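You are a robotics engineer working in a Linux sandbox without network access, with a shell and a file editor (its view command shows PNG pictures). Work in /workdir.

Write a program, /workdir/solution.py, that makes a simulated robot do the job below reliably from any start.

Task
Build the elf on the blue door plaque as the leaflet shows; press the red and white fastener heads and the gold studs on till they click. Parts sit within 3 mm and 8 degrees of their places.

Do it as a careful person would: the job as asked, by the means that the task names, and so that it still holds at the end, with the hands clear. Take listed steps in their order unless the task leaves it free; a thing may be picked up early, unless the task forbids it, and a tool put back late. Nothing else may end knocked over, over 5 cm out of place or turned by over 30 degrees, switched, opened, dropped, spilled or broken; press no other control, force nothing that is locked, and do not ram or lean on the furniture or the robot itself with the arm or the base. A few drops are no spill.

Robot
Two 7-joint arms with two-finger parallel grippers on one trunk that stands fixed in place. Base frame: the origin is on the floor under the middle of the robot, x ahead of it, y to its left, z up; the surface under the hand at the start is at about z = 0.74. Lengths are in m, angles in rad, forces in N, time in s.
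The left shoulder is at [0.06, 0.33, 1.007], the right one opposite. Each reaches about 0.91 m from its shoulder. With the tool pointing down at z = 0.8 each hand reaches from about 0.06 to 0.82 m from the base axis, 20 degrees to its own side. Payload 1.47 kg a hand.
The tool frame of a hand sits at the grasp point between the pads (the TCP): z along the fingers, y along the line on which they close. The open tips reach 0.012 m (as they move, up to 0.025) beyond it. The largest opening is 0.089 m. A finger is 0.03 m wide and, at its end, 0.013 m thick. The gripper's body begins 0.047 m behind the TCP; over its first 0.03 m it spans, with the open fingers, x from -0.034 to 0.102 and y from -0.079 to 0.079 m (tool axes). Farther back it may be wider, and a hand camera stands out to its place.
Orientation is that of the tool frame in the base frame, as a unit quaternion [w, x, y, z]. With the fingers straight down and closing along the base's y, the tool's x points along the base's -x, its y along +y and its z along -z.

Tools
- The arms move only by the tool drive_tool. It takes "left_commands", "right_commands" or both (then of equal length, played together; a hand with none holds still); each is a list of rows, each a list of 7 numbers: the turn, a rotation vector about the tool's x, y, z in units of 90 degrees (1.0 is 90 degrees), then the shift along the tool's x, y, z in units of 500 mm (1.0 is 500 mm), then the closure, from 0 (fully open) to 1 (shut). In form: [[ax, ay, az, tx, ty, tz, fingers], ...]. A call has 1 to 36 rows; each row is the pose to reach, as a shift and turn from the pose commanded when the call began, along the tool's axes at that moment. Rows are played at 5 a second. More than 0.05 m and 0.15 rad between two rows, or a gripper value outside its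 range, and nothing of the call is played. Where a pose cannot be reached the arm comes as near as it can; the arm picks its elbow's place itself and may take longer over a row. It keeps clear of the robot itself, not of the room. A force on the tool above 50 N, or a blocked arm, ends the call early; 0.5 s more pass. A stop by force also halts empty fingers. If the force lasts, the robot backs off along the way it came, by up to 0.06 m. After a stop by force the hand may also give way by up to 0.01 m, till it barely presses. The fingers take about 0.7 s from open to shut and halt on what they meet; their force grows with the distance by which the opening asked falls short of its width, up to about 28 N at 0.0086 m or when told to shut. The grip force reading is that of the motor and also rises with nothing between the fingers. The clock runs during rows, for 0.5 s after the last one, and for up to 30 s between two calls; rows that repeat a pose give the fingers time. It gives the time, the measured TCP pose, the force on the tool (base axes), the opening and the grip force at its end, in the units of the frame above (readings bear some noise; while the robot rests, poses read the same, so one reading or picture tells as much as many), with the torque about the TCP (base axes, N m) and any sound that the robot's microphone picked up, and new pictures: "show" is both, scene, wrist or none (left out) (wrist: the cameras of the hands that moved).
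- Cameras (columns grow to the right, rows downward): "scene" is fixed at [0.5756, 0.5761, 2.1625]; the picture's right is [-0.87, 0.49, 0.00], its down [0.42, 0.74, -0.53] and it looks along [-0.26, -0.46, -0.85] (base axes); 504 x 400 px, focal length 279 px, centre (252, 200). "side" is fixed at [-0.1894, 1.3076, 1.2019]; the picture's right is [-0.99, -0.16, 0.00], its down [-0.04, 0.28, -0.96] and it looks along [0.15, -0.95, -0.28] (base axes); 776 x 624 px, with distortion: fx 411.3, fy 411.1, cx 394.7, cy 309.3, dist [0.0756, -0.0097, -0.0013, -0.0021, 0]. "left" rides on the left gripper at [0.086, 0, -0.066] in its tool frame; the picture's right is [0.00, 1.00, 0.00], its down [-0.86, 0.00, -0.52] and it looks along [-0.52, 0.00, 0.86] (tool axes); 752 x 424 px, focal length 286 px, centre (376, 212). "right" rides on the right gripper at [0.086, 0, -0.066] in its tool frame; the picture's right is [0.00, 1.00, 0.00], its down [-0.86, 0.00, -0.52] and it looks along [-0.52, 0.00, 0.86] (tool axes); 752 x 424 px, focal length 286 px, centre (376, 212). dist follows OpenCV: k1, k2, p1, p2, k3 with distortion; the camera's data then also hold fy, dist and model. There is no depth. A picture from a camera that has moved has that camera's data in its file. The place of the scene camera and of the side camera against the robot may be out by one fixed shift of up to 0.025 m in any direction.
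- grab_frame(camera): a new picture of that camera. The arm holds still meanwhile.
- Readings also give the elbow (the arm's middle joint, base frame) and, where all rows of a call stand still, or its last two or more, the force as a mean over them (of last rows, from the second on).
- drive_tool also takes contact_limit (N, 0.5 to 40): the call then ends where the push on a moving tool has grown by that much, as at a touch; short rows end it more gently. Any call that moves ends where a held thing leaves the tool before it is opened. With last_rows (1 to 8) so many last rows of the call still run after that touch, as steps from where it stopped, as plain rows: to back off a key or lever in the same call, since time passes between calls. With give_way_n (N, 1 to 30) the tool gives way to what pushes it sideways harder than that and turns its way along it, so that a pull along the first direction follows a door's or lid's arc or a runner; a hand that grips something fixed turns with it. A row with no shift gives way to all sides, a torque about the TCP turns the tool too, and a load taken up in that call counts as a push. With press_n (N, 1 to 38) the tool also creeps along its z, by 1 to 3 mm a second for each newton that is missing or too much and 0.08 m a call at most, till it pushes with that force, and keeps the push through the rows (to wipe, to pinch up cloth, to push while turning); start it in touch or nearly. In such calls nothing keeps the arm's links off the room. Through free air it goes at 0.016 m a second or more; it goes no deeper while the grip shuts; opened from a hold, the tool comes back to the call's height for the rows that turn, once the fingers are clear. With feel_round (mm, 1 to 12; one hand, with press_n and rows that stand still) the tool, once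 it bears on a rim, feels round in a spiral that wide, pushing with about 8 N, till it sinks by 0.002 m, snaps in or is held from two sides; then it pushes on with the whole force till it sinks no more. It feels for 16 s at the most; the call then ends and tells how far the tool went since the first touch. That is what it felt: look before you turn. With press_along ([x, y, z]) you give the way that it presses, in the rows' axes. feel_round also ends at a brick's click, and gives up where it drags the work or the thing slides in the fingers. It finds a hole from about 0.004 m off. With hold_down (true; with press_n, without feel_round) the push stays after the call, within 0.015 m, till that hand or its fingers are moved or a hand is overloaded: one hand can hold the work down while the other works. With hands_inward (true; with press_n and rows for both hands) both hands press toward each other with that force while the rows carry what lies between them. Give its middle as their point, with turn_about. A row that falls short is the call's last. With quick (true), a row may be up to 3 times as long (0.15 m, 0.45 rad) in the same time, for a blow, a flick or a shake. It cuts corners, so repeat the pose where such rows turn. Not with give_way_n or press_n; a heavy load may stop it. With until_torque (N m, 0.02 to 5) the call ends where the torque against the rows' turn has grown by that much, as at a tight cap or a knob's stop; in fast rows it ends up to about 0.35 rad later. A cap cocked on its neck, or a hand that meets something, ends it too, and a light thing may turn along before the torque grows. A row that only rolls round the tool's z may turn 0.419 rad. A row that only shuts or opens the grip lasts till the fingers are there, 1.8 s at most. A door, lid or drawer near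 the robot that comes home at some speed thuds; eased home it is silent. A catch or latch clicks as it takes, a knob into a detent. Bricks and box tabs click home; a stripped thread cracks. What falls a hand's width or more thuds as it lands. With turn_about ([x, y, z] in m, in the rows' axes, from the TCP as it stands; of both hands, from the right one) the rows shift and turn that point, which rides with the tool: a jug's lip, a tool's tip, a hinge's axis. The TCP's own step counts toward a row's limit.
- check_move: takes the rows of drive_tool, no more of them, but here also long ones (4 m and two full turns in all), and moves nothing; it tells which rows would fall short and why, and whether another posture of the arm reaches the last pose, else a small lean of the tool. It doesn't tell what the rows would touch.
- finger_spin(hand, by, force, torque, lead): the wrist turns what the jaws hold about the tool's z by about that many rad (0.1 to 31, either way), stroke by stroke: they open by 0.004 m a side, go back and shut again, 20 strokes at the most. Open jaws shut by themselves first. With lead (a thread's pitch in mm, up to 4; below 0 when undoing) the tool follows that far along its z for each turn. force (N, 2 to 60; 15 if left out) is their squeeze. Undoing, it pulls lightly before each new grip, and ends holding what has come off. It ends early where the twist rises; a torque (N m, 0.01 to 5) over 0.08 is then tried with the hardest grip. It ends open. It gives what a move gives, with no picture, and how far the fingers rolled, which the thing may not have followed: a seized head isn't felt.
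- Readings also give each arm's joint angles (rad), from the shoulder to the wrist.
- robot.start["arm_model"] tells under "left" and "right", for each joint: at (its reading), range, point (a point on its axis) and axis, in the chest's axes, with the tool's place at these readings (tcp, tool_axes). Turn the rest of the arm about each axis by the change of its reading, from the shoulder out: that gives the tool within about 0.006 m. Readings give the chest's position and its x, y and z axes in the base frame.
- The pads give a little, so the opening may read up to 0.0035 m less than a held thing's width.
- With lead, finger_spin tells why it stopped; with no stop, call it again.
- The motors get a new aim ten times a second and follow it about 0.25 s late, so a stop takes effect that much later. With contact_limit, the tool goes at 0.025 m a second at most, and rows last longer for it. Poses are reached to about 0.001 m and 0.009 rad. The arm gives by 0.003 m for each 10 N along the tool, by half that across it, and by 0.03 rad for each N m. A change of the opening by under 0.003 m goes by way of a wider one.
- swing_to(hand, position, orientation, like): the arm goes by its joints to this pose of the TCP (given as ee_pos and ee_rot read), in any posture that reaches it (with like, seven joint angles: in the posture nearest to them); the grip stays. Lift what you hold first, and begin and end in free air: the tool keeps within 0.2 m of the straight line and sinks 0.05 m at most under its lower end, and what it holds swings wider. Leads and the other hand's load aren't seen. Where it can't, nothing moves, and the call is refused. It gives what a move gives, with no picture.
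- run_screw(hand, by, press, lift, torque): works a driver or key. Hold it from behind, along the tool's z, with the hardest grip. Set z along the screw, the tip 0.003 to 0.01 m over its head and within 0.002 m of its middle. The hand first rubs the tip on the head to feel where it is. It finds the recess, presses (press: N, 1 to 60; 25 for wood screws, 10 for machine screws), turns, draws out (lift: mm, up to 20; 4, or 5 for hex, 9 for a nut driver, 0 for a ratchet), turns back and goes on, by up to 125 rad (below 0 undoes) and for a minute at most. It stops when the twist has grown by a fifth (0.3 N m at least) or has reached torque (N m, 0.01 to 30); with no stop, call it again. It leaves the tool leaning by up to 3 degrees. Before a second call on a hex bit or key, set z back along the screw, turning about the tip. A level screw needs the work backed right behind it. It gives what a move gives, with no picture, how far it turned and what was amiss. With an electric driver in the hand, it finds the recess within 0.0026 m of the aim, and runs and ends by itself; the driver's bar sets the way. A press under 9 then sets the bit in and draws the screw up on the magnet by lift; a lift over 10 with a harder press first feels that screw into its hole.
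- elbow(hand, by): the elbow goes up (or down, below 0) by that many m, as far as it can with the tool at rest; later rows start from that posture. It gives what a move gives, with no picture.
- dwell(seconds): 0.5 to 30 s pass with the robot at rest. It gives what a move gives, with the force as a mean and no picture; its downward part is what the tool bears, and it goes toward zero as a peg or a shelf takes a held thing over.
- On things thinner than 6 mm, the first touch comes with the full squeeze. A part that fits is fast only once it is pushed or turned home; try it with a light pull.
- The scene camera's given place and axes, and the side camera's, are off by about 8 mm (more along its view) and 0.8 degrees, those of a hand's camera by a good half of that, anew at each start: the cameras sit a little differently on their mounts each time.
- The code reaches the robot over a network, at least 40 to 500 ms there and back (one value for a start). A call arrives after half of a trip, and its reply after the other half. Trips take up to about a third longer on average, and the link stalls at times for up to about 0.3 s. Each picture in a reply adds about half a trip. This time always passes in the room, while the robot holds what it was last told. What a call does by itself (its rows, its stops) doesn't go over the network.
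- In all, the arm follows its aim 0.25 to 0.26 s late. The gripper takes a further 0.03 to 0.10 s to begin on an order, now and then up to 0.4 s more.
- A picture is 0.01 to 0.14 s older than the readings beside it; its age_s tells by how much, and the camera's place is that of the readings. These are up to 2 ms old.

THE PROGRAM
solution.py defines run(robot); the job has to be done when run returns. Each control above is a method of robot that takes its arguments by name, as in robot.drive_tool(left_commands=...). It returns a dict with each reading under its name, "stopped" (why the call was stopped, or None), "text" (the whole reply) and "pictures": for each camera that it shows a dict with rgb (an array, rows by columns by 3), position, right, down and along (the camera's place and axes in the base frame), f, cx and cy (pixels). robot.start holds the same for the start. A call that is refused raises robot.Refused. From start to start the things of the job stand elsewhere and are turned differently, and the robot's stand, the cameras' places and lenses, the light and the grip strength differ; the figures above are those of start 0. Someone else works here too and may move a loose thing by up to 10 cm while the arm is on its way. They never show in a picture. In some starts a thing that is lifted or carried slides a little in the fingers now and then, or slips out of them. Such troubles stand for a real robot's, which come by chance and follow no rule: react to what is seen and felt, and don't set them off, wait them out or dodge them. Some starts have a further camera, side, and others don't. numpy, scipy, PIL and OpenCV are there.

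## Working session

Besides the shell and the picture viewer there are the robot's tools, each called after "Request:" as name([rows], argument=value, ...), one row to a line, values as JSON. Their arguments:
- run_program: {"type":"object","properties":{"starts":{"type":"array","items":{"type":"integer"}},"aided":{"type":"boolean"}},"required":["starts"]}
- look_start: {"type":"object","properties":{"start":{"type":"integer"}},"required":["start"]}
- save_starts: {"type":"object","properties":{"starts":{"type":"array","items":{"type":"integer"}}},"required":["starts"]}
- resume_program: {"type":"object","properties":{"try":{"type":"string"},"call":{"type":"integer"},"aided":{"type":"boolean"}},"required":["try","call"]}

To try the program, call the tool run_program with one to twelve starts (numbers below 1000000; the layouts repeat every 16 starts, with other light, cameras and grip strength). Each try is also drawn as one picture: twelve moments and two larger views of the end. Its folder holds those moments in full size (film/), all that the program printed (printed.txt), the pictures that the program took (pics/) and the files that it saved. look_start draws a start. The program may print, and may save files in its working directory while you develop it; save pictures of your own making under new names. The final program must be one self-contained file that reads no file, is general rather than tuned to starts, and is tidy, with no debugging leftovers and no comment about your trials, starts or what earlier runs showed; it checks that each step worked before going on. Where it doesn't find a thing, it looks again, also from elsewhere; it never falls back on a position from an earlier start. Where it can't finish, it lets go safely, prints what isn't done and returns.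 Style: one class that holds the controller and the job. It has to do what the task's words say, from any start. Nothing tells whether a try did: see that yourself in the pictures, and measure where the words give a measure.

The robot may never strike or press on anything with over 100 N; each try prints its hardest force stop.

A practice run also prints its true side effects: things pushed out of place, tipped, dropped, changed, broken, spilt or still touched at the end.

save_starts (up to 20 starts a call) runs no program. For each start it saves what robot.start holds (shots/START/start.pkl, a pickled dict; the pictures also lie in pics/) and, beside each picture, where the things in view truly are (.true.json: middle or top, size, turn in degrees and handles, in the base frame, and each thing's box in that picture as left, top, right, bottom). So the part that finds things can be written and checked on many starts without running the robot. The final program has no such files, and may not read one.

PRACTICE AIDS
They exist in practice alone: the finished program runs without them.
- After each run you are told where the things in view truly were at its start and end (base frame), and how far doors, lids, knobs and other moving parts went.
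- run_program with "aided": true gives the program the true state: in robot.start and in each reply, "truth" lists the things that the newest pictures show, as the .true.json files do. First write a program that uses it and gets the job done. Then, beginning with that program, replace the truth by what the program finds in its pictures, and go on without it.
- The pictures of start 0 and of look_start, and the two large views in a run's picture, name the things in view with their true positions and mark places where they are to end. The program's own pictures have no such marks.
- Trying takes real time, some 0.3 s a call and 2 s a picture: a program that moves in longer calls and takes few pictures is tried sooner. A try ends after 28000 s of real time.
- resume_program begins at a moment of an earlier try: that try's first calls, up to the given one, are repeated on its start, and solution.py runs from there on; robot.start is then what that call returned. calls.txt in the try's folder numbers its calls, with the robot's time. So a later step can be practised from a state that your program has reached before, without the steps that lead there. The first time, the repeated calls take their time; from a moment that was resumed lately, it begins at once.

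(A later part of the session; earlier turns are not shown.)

```bash
cd /workdir && cat src/00_head.py src/20_arm.py src/25_plan.py
```

```text
"""Build the elf on the door plaque, in the leaflet's order.

Lengths are in m and angles in rad unless a comment says otherwise. Poses are 4x4 matrices. The plaque's frame has its
origin in the middle of the plaque's face, y toward the elf's head and z up. A flat part's frame lies in its printed
face.
"""
from itertools import chain, permutations, product
from types import SimpleNamespace as Record

import cv2
import numpy as np
from scipy.optimize import least_squares
from scipy.spatial import cKDTree
from scipy.spatial.transform import Rotation

MM = 0.001
DEG = np.pi / 180

# The robot.
SIDE = {"left": 1, "right": -1}
OTHER = {"left": "right", "right": "left"}
DOWN = np.diag([-1.0, 1.0, -1.0])
FULL_OPENING = 0.089
PAD_HALF = 0.015
FINGER_THICK = 0.013
FINGER_TIPS = np.array([0.0, 0.0, 0.02])
FINGER_GAP = 3.5 * MM
ARM_GIVE = 0.3 * MM  # for each newton along the tool
CAMERA_PLACE = np.array([0.086, 0.0, -0.066])
CAMERA_SLANT = 31 * DEG
SHOULDER = np.array([0.06, 0.33, 1.007])
REACH = 0.635
PARKING = np.array([0.46, 0.5, 0.98])
SWING_Z = 0.9
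EASY_JOINTS = np.array([1.7, 2.0, 1.6, 3.05, 2.2, 2.9, 2.95])

# The kit.
TABLE_Z = 0.740
BOARD_Z = TABLE_Z + 6 * MM
FOAM_Z = TABLE_Z + 15 * MM
PLAQUE_Z = TABLE_Z + 14 * MM
PLAQUE_HALF = np.array([0.125, 0.165])
PLAQUE_BLUE = np.array([105, 122, 159])
PLAQUE_SEARCH = ((0.62, 0.03), (0.72, 0.03), (0.5, 0.03), (0.62, 0.18), (0.62, -0.15))
LEAFLET_HALF = 0.215
LEAFLET_LEAN = 30 * DEG
CLEAR_Z = PLAQUE_Z + 35 * MM
SURVEY_SPOTS = ((0.12, 0.22), (0.12, 0.44), (-0.11, 0.44), (-0.11, 0.22))
TABLE_HALF = np.array([0.3, 0.56])
THICK = 5.5 * MM
HOLE_RADIUS = 2.75 * MM
PEG_RADIUS = 2.4 * MM
CAP_RADIUS = 7 * MM
CAP_HEIGHT = 11 * MM
CAP_SOCKET = 6.2 * MM

# Where a thing is tried on its pegs, one after the other: mm along the tool's x and y.
OFFSETS = ((0, 0), (0, 0), (1.4, 0), (-1.4, 0), (0, 1.2), (0, -1.2))

# Pegs on the plaque's +x side, in mm: x, y and the height of the tip.
PEGS = {"shoulder": (31.0, 26.4, 17.7), "elbow": (67.65, 13.3, 17.7), "wrist": (80.4, -7.35, 13.0),
        "hip": (22.5, -49.15, 17.7), "knee": (32.6, -83.8, 17.7), "ankle": (38.2, -138.8, 17.7)}
EYE_PEGS = ((-14.25, 64.6, 19.0), (9.85, 64.6, 19.0))

# Spacers on the plaque, in mm: the radius of those round a peg, and the middle, half sizes and height of the head's.
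SPACERS = {"wrist": 9.5, "ankle": 12.5}
HEAD_SPACER = ((-3.5, 97.5), (20.0, 40.0), 11.3)

# Holes of the flat parts, in mm.
HOLES = {"sleeve": ((-19.45, 0), (19.45, 0)), "thigh": ((-18.05, 0), (18.05, 0)),
         "hand": ((67.55, 13.45), (80.55, -7.6)), "boot": ((32.6, -83.75), (38.2, -138.85)),
         "tunic": ((-31, 26.4), (31, 26.4), (-22.5, -49.15), (22.5, -49.15)), "head": ((-14.25, 64.6), (9.85, 64.6))}

# Raised knobs, in mm: middle, half sizes and height.
KNOBS = {"tunic": ((0.0, -32.3), (9.0, 7.0), 10.5), "head": ((-1.4, 53.6), (6.0, 6.0), 12.5)}

PAINT = {"card": (225, 222, 220), "green": (112, 174, 100), "pine": (64, 120, 100), "red": (218, 68, 38),
         "skin": (230, 190, 160), "orange": (240, 155, 50), "tan": (185, 152, 92), "black": (42, 42, 44),
         "hole": (55, 52, 50)}



# ---------------------------------------------------------------- the arms

def outward(hand, places):
    """The yaw that has the camera on the side away from the shoulder; the wrist's last joint is centred there."""
    places = np.asarray(places)
    return np.arctan2(places[..., 1] - SIDE[hand] * SHOULDER[1], places[..., 0] - SHOULDER[0]) + np.pi


def unwound_angles(hand, tool):
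    """Yaw, tilt and roll, with the yaw inside the range of the wrist's last joint."""
    angles, middle = tool_angles(tool), outward(hand, tool[:3, 3])
    angles[0] = middle + wrap(angles[0] - middle)
    return angles


def path(hand, stations, step):
    """Poses in short steps through the stations, the first left out."""
    poses = []
    for start, end in zip(stations, stations[1:]):
        angles, turn = unwound_angles(hand, start), unwound_angles(hand, end) - unwound_angles(hand, start)
        shift = end[:3, 3] - start[:3, 3]
        count = int(np.ceil(max(np.linalg.norm(shift) / step, np.linalg.norm(turn) / 0.13) - 1e-6))
        poses += [pose(tool_turn(*(angles + share * turn)), start[:3, 3] + share * shift)
                  for share in np.arange(1, count + 1) / max(count, 1)]
    return poses or [stations[-1]]


def row_for(start, target, closure):
    six = as_six(inv(start) @ target)
    return [*(six[3:] / (np.pi / 2)).tolist(), *(six[:3] / 0.5).tolist(), closure]


def arm_shape(hand, tools):
    """How the arm stands at these tool poses with its elbow up: shoulder to wrist, the wrist's bend and its twist."""
    along = tools[..., :3, 2]
    flange = tools[..., :3, 3] - 0.247 * along - SHOULDER * (1, SIDE[hand], 1)
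    forearm = unit(flange)
    for _ in range(3):
        across = unit(forearm - along * (forearm * along).sum(-1, keepdims=True))
        wrist = flange - 0.076 * across
        span = np.linalg.norm(wrist, axis=-1)
        droop = np.arccos(np.clip((0.3512 ** 2 + span ** 2 - 0.2977 ** 2) / (2 * 0.3512 * span), -1, 1))
        slope = (np.arcsin(wrist[..., 2] / span) - droop - 12.75 * DEG)[..., None]
        level = unit(wrist[..., :2])
        forearm = np.concatenate([level * np.cos(slope), np.sin(slope)], -1)
    above = np.concatenate([-level * np.sin(slope), np.cos(slope)], -1)
    bend = np.arccos((forearm * along).sum(-1))
    # A tool that points above the forearm's line gets there only by way of the straight wrist.
    bend = np.where(-(along * above).sum(-1) < -0.5 * np.sin(bend), -bend, bend)
    twist = np.arctan2((across * tools[..., :3, 1]).sum(-1), (across * tools[..., :3, 0]).sum(-1))
    return Record(span=span, bend=bend, twist=twist, bearing=np.arctan2(level[..., 1], level[..., 0]))


def strain(hand, tools):
    """0 for a pose that the arm takes with ease, rising to 1 at its limits."""
    arm = arm_shape(hand, tools)
    yaw = wrap(np.arctan2(-tools[..., 0, 1], tools[..., 1, 1]) - outward(hand, tools[..., :3, 3]))
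    return np.max([(arm.span - 0.60) / (REACH - 0.60), (0.24 - arm.span) / 0.04, (0.9 - arm.bend) / 0.62,
                   (np.maximum(abs(arm.twist), abs(yaw)) - 2.0) / 0.7, (-SIDE[hand] * arm.bearing - 0.6) / 0.45,
                   np.zeros_like(yaw)], 0)


def clear_of_table(tool, load=None):
    """The pose raised as far as needed for the hand and its load to pass over all that lies on the table."""
    lowest = apply(tool, np.vstack([at_height(box((0, 0), (PAD_HALF, 0.02)), 0.025), GRIPPER_SKIN]))[:, 2].min()
    if load:
        lowest = min(lowest, apply(tool @ load.pose, load.shape.bottom)[:, 2].min())
    return raised(tool, max(CLEAR_Z - lowest, 0))


def route(hand, start, end, load, leaflet):
    """Poses through free air, bowed toward the shoulder where the straight way is out of reach or meets the leaflet."""
    direct = path(hand, (start, end), 0.045)
    halfway = direct[(len(direct) - 1) // 2]
    inward = np.r_[heading(outward(hand, halfway[:3, 3])), 0]
    ways = []
    for pull in (0, 0.04, 0.08, 0.14, 0.2) if len(direct) > 2 else (0,):
        stations = (start, moved(halfway, pull * inward), end) if pull else (start, end)
        tools = np.array([clear_of_table(tool, load) for tool in path(hand, stations, 0.04)])
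        trouble = 10 * max(strain(hand, tools).max() - max(strain(hand, np.array([start, end])).max(), 0.85), 0)
        if leaflet is not None:
            points = np.array([apply(tool, GRIPPER_SKIN) for tool in tools])
            trouble += 500 * max((leaflet_height(leaflet, points) + 0.01 - points[..., 2]).max(), 0)
        ways.append((trouble + 3 * pull, list(tools)))
    return min(ways, key=lambda way: way[0])[1]


def parking(hand):
    place = PARKING * (1, SIDE[hand], 1)
    return pose(tool_turn(outward(hand, place), 0), place)


def nearer_hand(place):
    return "left" if place[1] > 0 else "right"


def aim_camera(target, distance, yaw, tilt, off=0.0):
    """The tool pose whose camera sees a point from this distance, by the angle off toward the fingers."""
    turn = tool_turn(yaw, tilt)
    sight = np.array([-np.sin(CAMERA_SLANT - off), 0, np.cos(CAMERA_SLANT - off)])
    return pose(turn, np.asarray(target) - turn @ (CAMERA_PLACE + distance * sight))


def camera_pose(hand, target, distance, turn, tilt, off=0.0):
    """The easy pose from which the camera sees a point nearly as wished; turn counts from the outward yaw."""
    options = [(turn + more, lean) for more in np.arange(-2, 2.1, 0.2) for lean in np.arange(-20, 56, 3) * DEG]
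    aimed = np.array([aim_camera(target, distance, outward(hand, target) + yaw, lean, off) for yaw, lean in options])
    tools = np.array([clear_of_table(tool) for tool in aimed])
    costs = [0.25 * abs(yaw - turn) + 1.2 * abs(lean - tilt) for yaw, lean in options] + 10 * (tools - aimed)[:, 2, 3]
    load = strain(hand, tools)
    return tools[np.argmin(costs + 0.6 * load ** 2 + 10 * (load > 0.9))]


def fit_mount(sightings, level=None):
    """The camera's offset on its mount and the plaque's pose that explain all sightings, and their scatter in px."""
    rough = sightings[0][1].pose
    start = flat_pose(*rough[:3, 3], yaw_of(rough))

    def residuals(values):
        plaque = start @ nudge(values[6:])
        errors = [(project(Record(camera=view.given @ nudge(values), f=view.f, centre=view.centre),
                           apply(plaque, seen.points)) - seen.pixels).ravel() for view, seen in sightings]
        touch = [] if level is None else [(plaque[2, 3] - level) / (0.1 * MM)]
        return np.concatenate(errors + [values[:6] / 0.01, touch])

    fit = least_squares(residuals, np.zeros(12), x_scale=MM, loss="soft_l1", f_scale=1.0)
    return nudge(fit.x), start @ nudge(fit.x[6:]), np.sqrt(np.mean(fit.fun ** 2))


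# ---------------------------------------------------------------- the leaflet's steps

def peg_tip(name, side):
    return np.array(PEGS[name]) * (side, 1, 1) * MM


def make_steps():
    """The seats on the plaque, grouped by the leaflet's steps. slide is how far a thing goes down its pegs."""
    drawings = {drawing.name: drawing for drawing in DRAWINGS}
    sides = ((1, "right"), (-1, "left"))

    def link(kind, upper, lower, side, word):
        start, end = peg_tip(upper, side), peg_tip(lower, side)
        place = flat_pose(*(start + end)[:2] / 2, THICK, np.arctan2(end[1] - start[1], end[0] - start[0]))
        return Record(name=f"{word} {kind}", shape=drawings[kind], pose=place, slide=start[2], done=False)

    def cover(name, drawing, floor=THICK, tip=peg_tip("hip", 1)[2]):
        return Record(name=name, shape=drawing, pose=flat_pose(*drawing.origin, floor + THICK, 0), slide=tip - floor,
                      done=False)

    def cap(colour, peg, side, word):
        place = pose(None, peg_tip(peg, side) + (0, 0, CAP_HEIGHT / 2 - CAP_SOCKET))
        return Record(name=f"{CAPS[colour].name} at the {word} {peg}", shape=CAPS[colour], pose=place, slide=CAP_SOCKET,
                      done=False)

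    return [[link(*joints, *side) for joints in (("thigh", "hip", "knee"), ("sleeve", "shoulder", "elbow"))
             for side in sides],
            [cover("tunic", drawings["tunic"])],
            [cover(f"{word} {kind}", drawings[kind + (" (mirrored)" if side < 0 else "")])
             for kind in ("boot", "hand") for side, word in sides],
            [cap(*joint, *side) for joint in (("red", "shoulder"), ("red", "hip"), ("white", "elbow"), ("white", "knee"),
                                              ("gold", "ankle")) for side in sides],
            [cover("head", drawings["head"], HEAD_SPACER[2] * MM, EYE_PEGS[0][2] * MM)]]


def make_fittings():
    """Points that cover the tops of the plaque's pegs and spacers."""
    tips = [peg_tip(name, side) for name in PEGS for side in (-1, 1)] + list(np.array(EYE_PEGS) * MM)
    middle, half, height = (np.array(value) * MM for value in HEAD_SPACER)
    return np.vstack([face(circle(tip[:2], PEG_RADIUS), tip[2]) for tip in tips] + [face(box(middle, half), height)]
                     + [face(circle(peg_tip(name, side)[:2], radius * MM), THICK)
                        for name, radius in SPACERS.items() for side in (-1, 1)])


FITTINGS = make_fittings()


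# ---------------------------------------------------------------- grips

def bundle(grips):
    """Grips as arrays: the tool's pose, the width, how far the pads overlap the thing's side, and a cost."""
    tools, widths, overlaps, costs = map(np.array, zip(*grips))
    return Record(tools=tools, widths=widths, overlaps=overlaps, costs=costs)


def edge_grips(outline, top, depths, pivot):
    """Grips where the pads meet opposite edges of an outline squarely; those far from the pivot cost more."""
    outline, grips = along_outline(outline, 0.2 * MM), []
    for yaw in np.arange(0, 360, 10) * DEG:
        # along points to the camera's side of the tool, across is the line on which the fingers close.
        along, across = -heading(yaw), heading(yaw + np.pi / 2)
        places = np.arange((outline @ along).min(), (outline @ along).max(), MM)
        slices = abs(outline @ along - places[:, None]) < 0.6 * MM
        high, low = (side * np.where(slices, side * outline @ across, -1).max(1) for side in (1, -1))
        slant = np.maximum(*(abs(np.gradient(cv2.blur(edge, (1, 3))[:, 0], MM)) for edge in (high, low)))
        square = (slant < 0.22) & (high - low < FULL_OPENING - 4 * FINGER_GAP) & (high - low > 8 * MM)
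        for tilt, depth in product(np.array((-20, 0, 15, 30, 45, 55, 65)) * DEG, depths):
            # The pad's stretch beside its lowest corner that lies lower than the part's top.
            slope = max(np.tan(abs(tilt)), 1e-3)
            ends = np.array([-depth * slope, min(depth / slope, 2 * PAD_HALF * np.cos(tilt))]) * (-1 if tilt < 0 else 1)
            firm = ends * (1 - 2 * MM / depth) if tilt else ends + (3 * MM, -3 * MM)
            for corner in np.arange(places[0] - 0.03, places[-1] + 0.03, (6 if tilt == 0 else 2) * MM):
                touched, held = ((places >= corner + min(span)) & (places <= corner + max(span)) for span in (ends, firm))
                if not (held & square).any():
                    continue
                far, near = high[touched].max(), low[touched].min()
                contacts = places[held & square & (high - low > far - near - 0.4 * MM)]
                if not len(contacts):
                    continue
                turn = tool_turn(yaw, tilt)
                tip = np.r_[corner * along + (far + near) / 2 * across, top - depth]
                tool = pose(turn, tip - turn @ (PAD_HALF * (1 if tilt < 0 else -1), 0, tip_depth(far - near)))
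                lever = abs(contacts - pivot @ along).min()
                aside = abs(contacts.mean() - corner - firm.mean()) / np.ptp(firm)
                grips.append((tool, far - near, depth, lever / 0.03 + 0.6 * (depth != depths[0]) + aside
                              + 0.8 * abs(tilt - 10 * DEG) + 2 * slant[np.isin(places, contacts)].min()))
    return grips


def part_grips(drawing):
    """Tool poses in a flat part's frame: on its knob, if it has one, and on its edges."""
    knob = drawing.knob
    if not knob:
        return edge_grips(drawing.outline, 0, (4.4 * MM, 3 * MM), np.zeros(2))
    return (edge_grips(knob.outline, knob.height, knob.height - np.array((3.5, 5)) * MM, drawing.middle)
            + [(*grip, cost + 3) for *grip, cost in edge_grips(drawing.outline, 0, (4.4 * MM,), drawing.middle)])


def cap_grips():
    """Tool poses in a cap's frame where the pads hold its straight side, from any way, or else its two ends."""
    side = np.c_[np.zeros(14), np.zeros(14), np.linspace(-5.25, 1.25, 14) * MM]
    tip, grips = tip_depth(2 * CAP_RADIUS), []
    asides = np.array((-11, -9, -7, -4, 0, 4, 7, 9, 11)) * MM
    for tilt, aside, depth in product(np.arange(-180, 180, 10) * DEG, asides, np.arange(-1, 10) * MM):
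        turn = tool_turn(0, tilt)
        tool = pose(turn, -turn @ (aside, 0, tip - depth))
        # The pads must reach past the cap's axis to both sides, or they would squeeze it out.
        points = apply(inv(tool), side + np.array([-2 * MM, 2 * MM])[:, None, None] * (1, 0, 0))
        overlap = 0.5 * MM * ((abs(points[..., 0]) < PAD_HALF) & (points[..., 2] < tip)).all(0).sum()
        if overlap >= 2.5 * MM:
            grips.append((tool, 2 * CAP_RADIUS, overlap, 0.4 * max(5.5 * MM - overlap, 0) / MM + abs(aside) / 0.05
                          + 0.4 * abs(np.sin(tilt - 5 * DEG))))
    for way, aside, depth in product((-1, 1), asides, np.array((3, 4.5, 6)) * MM):
        turn = np.array([(0, way, 0), (0, 0, way), (1, 0, 0)]).T
        tool = pose(turn, -turn @ (aside, 0, tip_depth(CAP_HEIGHT) - depth))
        grips.append((tool, CAP_HEIGHT, depth + MM, 4 - 0.4 * depth / MM + abs(aside) / 0.02))
    return grips


def grips_of(shape):
    shape.grips = shape.grips or bundle(part_grips(shape) if shape.flat else cap_grips())
    return shape.grips


def alike(shape, at):
    """The poses in which a thing looks just as it does at this one."""
    count = 24 if not shape.flat else 2 if shape.symmetric else 1
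    return [at @ flat_pose(0, 0, 0, 2 * np.pi * turn / count) for turn in range(count)]


# ---------------------------------------------------------------- room for the hand

# Points on a finger, as its x, its distance out from the pad and its distance back from the tip.
FINGER_CORNERS = np.array([(x, y, 0) for x in (-15, 15) for y in (1, 16.5)]) * MM
FINGER_SKIN = np.array([(x, y, 0) for x in range(-15, 16, 3) for y in (1, 5, 9, 13, 16.5)]
                       + [(x, y + 0.35 * back * (y > 9), back) for x in (-15, 15) for y in (2, 9, 16.5)
                          for back in (3, 7, 12, 18, 25, 32)]
                       + [(x, 16.5 + 0.35 * back, back) for x in (-9, -3, 3, 9) for back in (7, 14, 22)]) * MM
GRIPPER_SKIN = np.array([(x, y, z) for y in np.linspace(-79, 79, 9)
                         for x, z in ((-34, -47), (0, -47), (34, -47), (68, -47), (102, -47), (-34, -77))]
                        + [(118, y, -80) for y in (-25, 0, 25)]
                        + [(*rim, z) for rim in circle((0, 0), 55, 8) for z in (-130, -200)]) * MM


def make_relief(grid, ground, plaque, leaflet, things):
    """How high the table and all on it stand, also widened by several margins."""
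    ground = ground.copy()
    fill(ground, cells(grid, apply(plaque, box((0, 0), PLAQUE_HALF))), PLAQUE_Z)
    heights = np.maximum(ground, leaflet_height(leaflet, grid.xy), dtype=np.float32)
    points = np.vstack([apply(plaque, FITTINGS)] + [apply(thing.pose, thing.shape.top) for thing in things])
    np.maximum.at(heights, cell_index(grid, points), points[:, 2])
    return Record(grid=grid, ground=ground, plaque=plaque, taken=cv2.dilate(np.uint8(heights > ground), disc(6)) > 0,
                  widened=[cv2.dilate(heights, kernel) for kernel in (disc(1), disc(2), disc(4), np.ones((25, 25)))])


def finger_points(tools, widths, skin):
    local = np.stack(np.broadcast_arrays(skin[:, 0], widths[:, None] / 2 + skin[:, 1],
                                         tip_depth(widths)[:, None] - skin[:, 2]), -1)
    return np.concatenate([local, local * (1, -1, 1)], 1) @ tools[:, :3, :3].transpose(0, 2, 1) + tools[:, None, :3, 3]


def crowding(relief, tools, widths, skin):
    """How tight it is for the hand at these poses: 0 with room all round, infinite where it would collide."""
    points = finger_points(tools, widths, skin)
    index = cell_index(relief.grid, points)
    close, near, wide = ((heights[index] - points[..., 2]).max(1) / MM for heights in relief.widened[:3])
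    cost = np.where(close > 0.8, np.inf, 2 * np.clip(close + 0.7, 0, None) + 2.5 * (near > 0.8) + 0.7 * (wide > 0.8))
    if skin is FINGER_SKIN:
        points = GRIPPER_SKIN @ tools[:, :3, :3].transpose(0, 2, 1) + tools[:, None, :3, 3]
        body = (relief.widened[3][cell_index(relief.grid, points)] - points[..., 2]).max(1) / MM
        cost += np.where(body > -4, np.inf, np.clip(body + 12, 0, None) / 8)
    return cost


def hold_costs(relief, grips, places):
    """For each hand and grip, the cost of holding a thing at the best of these places, and that place's number."""
    best, which = np.full((2, len(grips.tools)), np.inf), np.zeros((2, len(grips.tools)), int)
    for number, place in enumerate(places):
        tools = place.pose @ grips.tools
        index = np.flatnonzero((tools[:, 2, 2] < -0.4) & (abs(tools[:, 2, 1]) < 0.55))
        for skin in (FINGER_CORNERS, FINGER_SKIN):
            cost = crowding(relief, tools[index], grips.widths[index], skin)
            index, cost = index[cost < np.inf], cost[cost < np.inf]
        if place.seat:
            # The camera tells the place of the thing in the hand less well the flatter it looks at it.
            cost += 0.4 / unit(tools[index, :3, :3] @ (FINGER_TIPS - CAMERA_PLACE))[:, 2] ** 2 - 0.4
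            # A part that is held far from its holes turns in the fingers when the pegs rub.
            cost += ((grips.tools[index, :2, :3] @ FINGER_TIPS + grips.tools[index, :2, 3]) ** 2).sum(1) / 0.035 ** 2
        loads = np.array([strain(hand, tools[index]) for hand in SIDE])
        cost = np.where(loads < 1, cost + 2 * loads ** 2 + place.cost, np.inf)
        which[:, index] = np.where(cost < best[:, index], number, which[:, index])
        best[:, index] = np.minimum(cost, best[:, index])
    return best, which


# ---------------------------------------------------------------- planning a move

REGRIP_COST = 3.0


def seat_places(plaque, seats):
    """Where a thing may be let go on these seats: a flat part may also be left to slide the last bit by itself."""
    return [Record(pose=raised(plaque @ at, lift * MM), cost=0.35 * lift * seat.shape.flat, seat=seat, aim=at,
                   lift=lift * MM)
            for seat in seats for at in alike(seat.shape, seat.pose)
            for lift in ((0.5, 2.5, 5) if seat.shape.flat else (-0.3,))]


def free_places(relief, shape):
    """Some poses, well apart, in which a thing could be laid down on the plaque or next to it."""
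    spots = ground_grid(relief.plaque[:3, 3], (0.13, 0.26), 0.015).xy.reshape(-1, 2)
    footprint = shape.top[::7, :2] - shape.middle if shape.flat else face(circle((0, 0), 0.024), 0)[::7, :2]
    places = []
    for yaw in np.arange(0, 180 if shape.flat and shape.symmetric else 360, 30) * DEG:
        turn = flat_pose(0, 0, 0, yaw)
        index = cell_index(relief.grid, spots[:, None] + apply(turn, footprint)[:, :2])
        levels = relief.ground[index]
        costs = np.ptp(levels, axis=1) / (4 * MM if shape.flat else 0.1 * MM) + (levels.max(1) < PLAQUE_Z - MM) * 3.0
        costs = np.where(relief.taken[index].any(1) | (costs > (4 if shape.flat else 1)), np.inf, costs)
        for _ in range(5):
            number = np.argmin(costs + np.linalg.norm(spots - (0.55, 0), axis=1))
            if costs[number] < np.inf:
                at = moved(turn @ pose(None, (*-shape.middle, 0)), (*spots[number], levels[number].max()))
                places.append(Record(pose=at, cost=costs[number]))
                costs[np.linalg.norm(spots - spots[number], axis=1) < 0.07] = np.inf
    return places


def toppling_places(relief, back):
    """Poses in which a face-down part stands on its edge, past upright, and falls face up onto a free place."""
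    places = []
    for place, way in product(free_places(relief, back.front)[::2], heading(np.arange(0, 360, 40) * DEG)):
        lying = place.pose @ nudge((0, 0, 0, 0, np.pi, 0))
        foot = min(apply(lying, back.outline), key=lambda point: point[:2] @ way)
        for lean, drop, cost in ((60, 2, 0), (70, 2, 0.8), (60, 14, 1.2), (70, 14, 2)):
            at = nudge((*foot, *lean * DEG * way[::-1] * (1, -1), 0)) @ moved(lying, -foot)
            places.append(Record(pose=raised(at, drop * MM), cost=0.3 * place.cost + cost, seat=None))
    return places


def rests_for(relief, shape, flips):
    """Ways to lay a thing down for a new grip: each has the poses to let go in and those to take it up from."""
    def laid(place, slope, drop, cost):
        at = place.pose @ cap_pose((0, 0, 0), 0, slope * DEG)
        at = raised(at, place.pose[2, 3] - underside(shape, at) + drop * MM)
        return [Record(pose=at @ flat_pose(0, 0, 0, spin), cost=place.cost + cost, seat=None)
                for spin in ((0, np.pi) if not shape.flat or shape.symmetric else (0,))]

    rests = []
    for place in free_places(relief, shape):
        # A cap that is let go at a slant falls onto its base, or onto its side.
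        standing = [(0, 0.3, 0)] + [(0, 2.0, 1)] * shape.flat + [(15, 0.5, 0.5), (15, 2.5, 1.2)] * flips
        lying = [(90, 0.5, 0), (105, 0.5, 0.3), (105, 2.5, 1.0)]
        for ways in [standing] + [lying] * flips:
            rests.append(Record(down=[way for values in ways for way in laid(place, *values)],
                                up=laid(place, ways[0][0], 0, 0)))
    return rests


def plan_move(relief, thing, goals, failures, most=3):
    """The hand, grip and place for the next move of a thing toward one of the goals, with up to so many regrips."""
    grips = grips_of(thing.shape)
    sources = [Record(pose=at, cost=0.0, seat=None) for at in alike(thing.shape, thing.pose)]
    first, source = hold_costs(relief, grips, sources)
    tools = np.array([place.pose for place in sources])[source] @ grips.tools
    for failure in failures:
        first += 3 * ((np.linalg.norm(tools[..., :3, 3] - failure.tool[:3, 3], axis=-1) < 0.02)
                      & (abs(tools[..., :3, 1] @ failure.tool[:3, 1]) > 0.9))
    onward, which = hold_costs(relief, grips, goals)
    places = list(goals)
    if most and (first + grips.costs + onward).min() > REGRIP_COST + 2 and first.min() < np.inf:
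        rests = rests_for(relief, thing.shape, not thing.shape.flat and bool(slope_of(thing.pose) > np.pi / 4))
        for rest in rests:
            rest.take, rest.lay = hold_costs(relief, grips, rest.up)[0], hold_costs(relief, grips, rest.down)
            rest.number = len(places)
            places += rest.down
        for _ in range(most):
            for rest, value in [(rest, (rest.take + grips.costs + onward).min()) for rest in rests]:
                cost = rest.lay[0] + REGRIP_COST + value
                which, onward = np.where(cost < onward, rest.number + rest.lay[1], which), np.minimum(cost, onward)
    costs = first + grips.costs + onward
    hand, grip = np.unravel_index(costs.argmin(), costs.shape)
    return Record(cost=costs.min(), hand=list(SIDE)[hand], grip=grips.tools[grip], width=grips.widths[grip],
                  overlap=grips.overlaps[grip], source=sources[source[hand, grip]].pose, place=places[which[hand, grip]])
```

```bash
cd /workdir && cat src/40_controller.py src/50_run.py
```

```text
# ---------------------------------------------------------------- the robot and its job

class ElfBuilder:
    """Drives both arms and builds the elf. A step that goes wrong raises RuntimeError and is then tried anew."""

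    def __init__(self, robot):
        self.robot = robot
        self.reply = robot.start
        self.opening = {hand: FULL_OPENING for hand in SIDE}
        self.mount = {hand: np.eye(4) for hand in SIDE}
        self.shift = {hand: np.zeros(3) for hand in SIDE}
        self.gain = {hand: np.ones(3, np.float32) for hand in SIDE}
        self.parked = set()
        self.plaque = self.leaflet = self.grid = self.ground = None
        self.steps = make_steps()
        self.loose = []
        self.load = None
        self.failures = []
        self.last_place = None
        self.searches = 0

    # ------------------------------------------------------------ moving

    def tool(self, hand):
        """The tool's measured pose, in the frame that both arms agree on."""
        w, x, y, z = self.reply[hand + "_ee_rot"]
        return pose(Rotation.from_quat((x, y, z, w)).as_matrix(), self.reply[hand + "_ee_pos"] + self.shift[hand])

    def width(self, hand):
        return self.reply[hand + "_gripper_width"]

    def force(self, hand):
        return np.array(self.reply[hand + "_force"])

    def drive(self, hand, poses, opening=None, **options):
        """Play these poses as rows. Tells whether the arm went all the way."""
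        if opening is not None:
            self.opening[hand] = opening
        closure = float(np.clip(1 - self.opening[hand] / FULL_OPENING, 0, 1))
        start = self.tool(hand)
        for first in range(0, len(poses), 20):
            batch = poses[first:first + 20]
            rows = [row_for(start, target, closure) for target in batch]
            self.reply = self.robot.drive_tool(**{hand + "_commands": rows}, **options)
            if self.reply["stopped"] or "out of reach" in self.reply["text"]:
                return False
            start = batch[-1]
        return True

    def move(self, hand, *targets, opening=None, step=0.045, rest=1, **options):
        poses = path(hand, (self.tool(hand),) + targets, step)
        return self.drive(hand, poses + poses[-1:] * rest, opening, **options)

    def ease(self, hand, *targets, step, **options):
        """A short move under force control, which also lands closer to its aim than a plain one."""
        return self.move(hand, *targets, step=step, **{"give_way_n": 15, **options})

    def set_opening(self, hand, opening):
        self.drive(hand, [self.tool(hand)] * 2, opening)

    def joints(self, hand):
        return np.array(self.reply[hand + "_joint angles"])

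    def raise_elbow(self, hand):
        """Swing in place to the posture with the elbow up, from which no joint's end is near; False if it can't."""
        tool = self.tool(hand)
        self.move(hand, raised(tool, max(SWING_Z - tool[2, 3], 0)))
        tool = self.tool(hand)
        arm, joints = arm_shape(hand, tool), self.joints(hand)
        like = np.array([-SIDE[hand] * arm.bearing, 0.2, 0, joints[3], 0, abs(arm.bend), SIDE[hand] * arm.twist])
        x, y, z, w = Rotation.from_matrix(tool[:3, :3]).as_quat()
        try:
            self.reply = self.robot.swing_to(hand=hand, position=(tool[:3, 3] - self.shift[hand]).tolist(),
                                             orientation=[w, x, y, z], like=like.tolist())
        except self.robot.Refused:
            return False
        return True

    def rise(self, hand):
        """Go straight up till the hand and its load are clear of all that lies on the table."""
        tool = self.tool(hand)
        clear = clear_of_table(tool, self.load_of(hand))
        if clear[2, 3] - tool[2, 3] > 2 * MM:
            self.move(hand, clear, step=0.015, rest=0)

    def head_for(self, hand, target, opening=None):
        """Set off through free air for a pose. Tells whether the arm got there."""
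        self.check_load(hand)
        poses = route(hand, self.tool(hand), target, self.load_of(hand), self.leaflet)
        arrived = self.drive(hand, poses + poses[-1:] * 2, opening)
        self.check_load(hand)
        if self.reply["stopped"]:
            raise RuntimeError(f"the {hand} arm was stopped on its way")
        return arrived

    def travel(self, hand, target, opening=None):
        """Go through free air to a pose, or to just above it if it is too low to be reached that way."""
        self.parked.discard(hand)
        self.rise(hand)
        for attempt in range(4):
            if self.head_for(hand, target, opening) and (attempt or (abs(self.joints(hand)) < EASY_JOINTS).all()):
                return
            if not self.raise_elbow(hand):
                self.head_for(hand, parking(hand))
                self.raise_elbow(hand)
        raise RuntimeError(f"the {hand} arm doesn't get to its place")

    def park(self, hand):
        if hand not in self.parked:
            self.travel(hand, parking(hand))
            self.parked.add(hand)

    # ------------------------------------------------------------ looking

    def view_from(self, hand, picture):
        axes = Rotation.from_matrix(np.stack([picture[name] for name in ("right", "down", "along")], 1)).as_matrix()
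        given = pose(axes, picture["position"] + self.shift[hand])
        view = Record(hand=hand, rgb=picture["rgb"] * self.gain[hand], f=picture["f"], given=given,
                      centre=np.array([picture["cx"], picture["cy"]]) - 0.5, camera=given @ self.mount[hand],
                      tool=self.tool(hand), opening=self.width(hand))
        view.free = free_mask(view)
        return view

    def look(self, hand):
        return self.view_from(hand, self.robot.grab_frame(camera=hand)["pictures"][hand])

    def look_from(self, hand, tool):
        self.park(OTHER[hand])
        self.travel(hand, tool, FULL_OPENING)
        return self.look(hand)

    def look_at(self, hand, target, distance, turn=0.0, tilt=CAMERA_SLANT):
        return self.look_from(hand, camera_pose(hand, target, distance, turn, tilt))

    def look_closely(self, hand, target, distance, turn=0.0):
        """Two pictures of a spot, from left and right of it."""
        tool = camera_pose(hand, target, distance, turn, 18 * DEG, 6 * DEG)
        return [self.look_from(hand, moved(tool, side * 0.05 * tool[:3, 1])) for side in (-1, 1)]

    def find_plaque(self, views=()):
        """The plaque's pose, from these pictures or else from new ones."""
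        fresh = (self.look_at(hand, np.array([x, y, PLAQUE_Z]), 0.32) for x, y in PLAQUE_SEARCH for hand in SIDE)
        for view in chain(views, fresh):
            seen = plaque_from_flakes(view)
            if seen:
                return flat_pose(*seen.pose[:2, 3], PLAQUE_Z, yaw_of(seen.pose))
        raise RuntimeError("the plaque isn't to be seen")

    def track_plaque(self, views):
        """Follow the plaque if these pictures show that it has been shifted."""
        for view in views:
            if seen := plaque_from_flakes(view, self.plaque) or plaque_from_flakes(view):
                corners = box((0, 0), PLAQUE_HALF)
                found = flat_pose(*seen.pose[:2, 3], PLAQUE_Z, yaw_of(seen.pose))
                if abs(apply(found, corners) - apply(self.plaque, corners)).max() > 4 * MM:
                    self.plaque = found
                return

    def calibrate(self, hand):
        """Find on the plaque how the hand's camera sits on its mount and renders colours, and the arm's offset."""
        views = [self.look_at(hand, self.plaque[:3, 3], distance, turn, tilt * DEG) for distance, turn, tilt in (
            (0.3, 0, 31), (0.25, -1.3, 10), (0.22, 0, 0), (0.25, 1.3, 10), (0.22, 0, 42))]
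        plaque, scatter = self.plaque, np.inf
        for slack in (30 * MM, 6 * MM):
            sightings = [(view, seen) for view in views if (seen := plaque_from_flakes(view, plaque, slack))]
            if len(sightings) < 4:
                break
            self.mount[hand], plaque, scatter = fit_mount(sightings)
            for view in views:
                view.camera = view.given @ self.mount[hand]
        if scatter > 0.6:
            raise RuntimeError(f"the {hand} camera's pictures of the plaque don't agree")
        if not self.shift[OTHER[hand]].any():
            self.plaque = flat_pose(*plaque[:2, 3], PLAQUE_Z, yaw_of(plaque))
        shift = self.plaque[:3, 3] - plaque[:3, 3]
        spots = apply(plaque, circle((0, -0.005), 0.012, 8))
        gain = np.float32(PLAQUE_BLUE / np.median([sample(view.rgb, project(view, spots)) for view in views], (0, 1)))
        self.shift[hand] += shift
        self.gain[hand] *= gain
        for view in views:
            view.rgb, view.camera = view.rgb * gain, moved(view.camera, shift)
        return views


def run(robot):
    ElfBuilder(robot).build()
```

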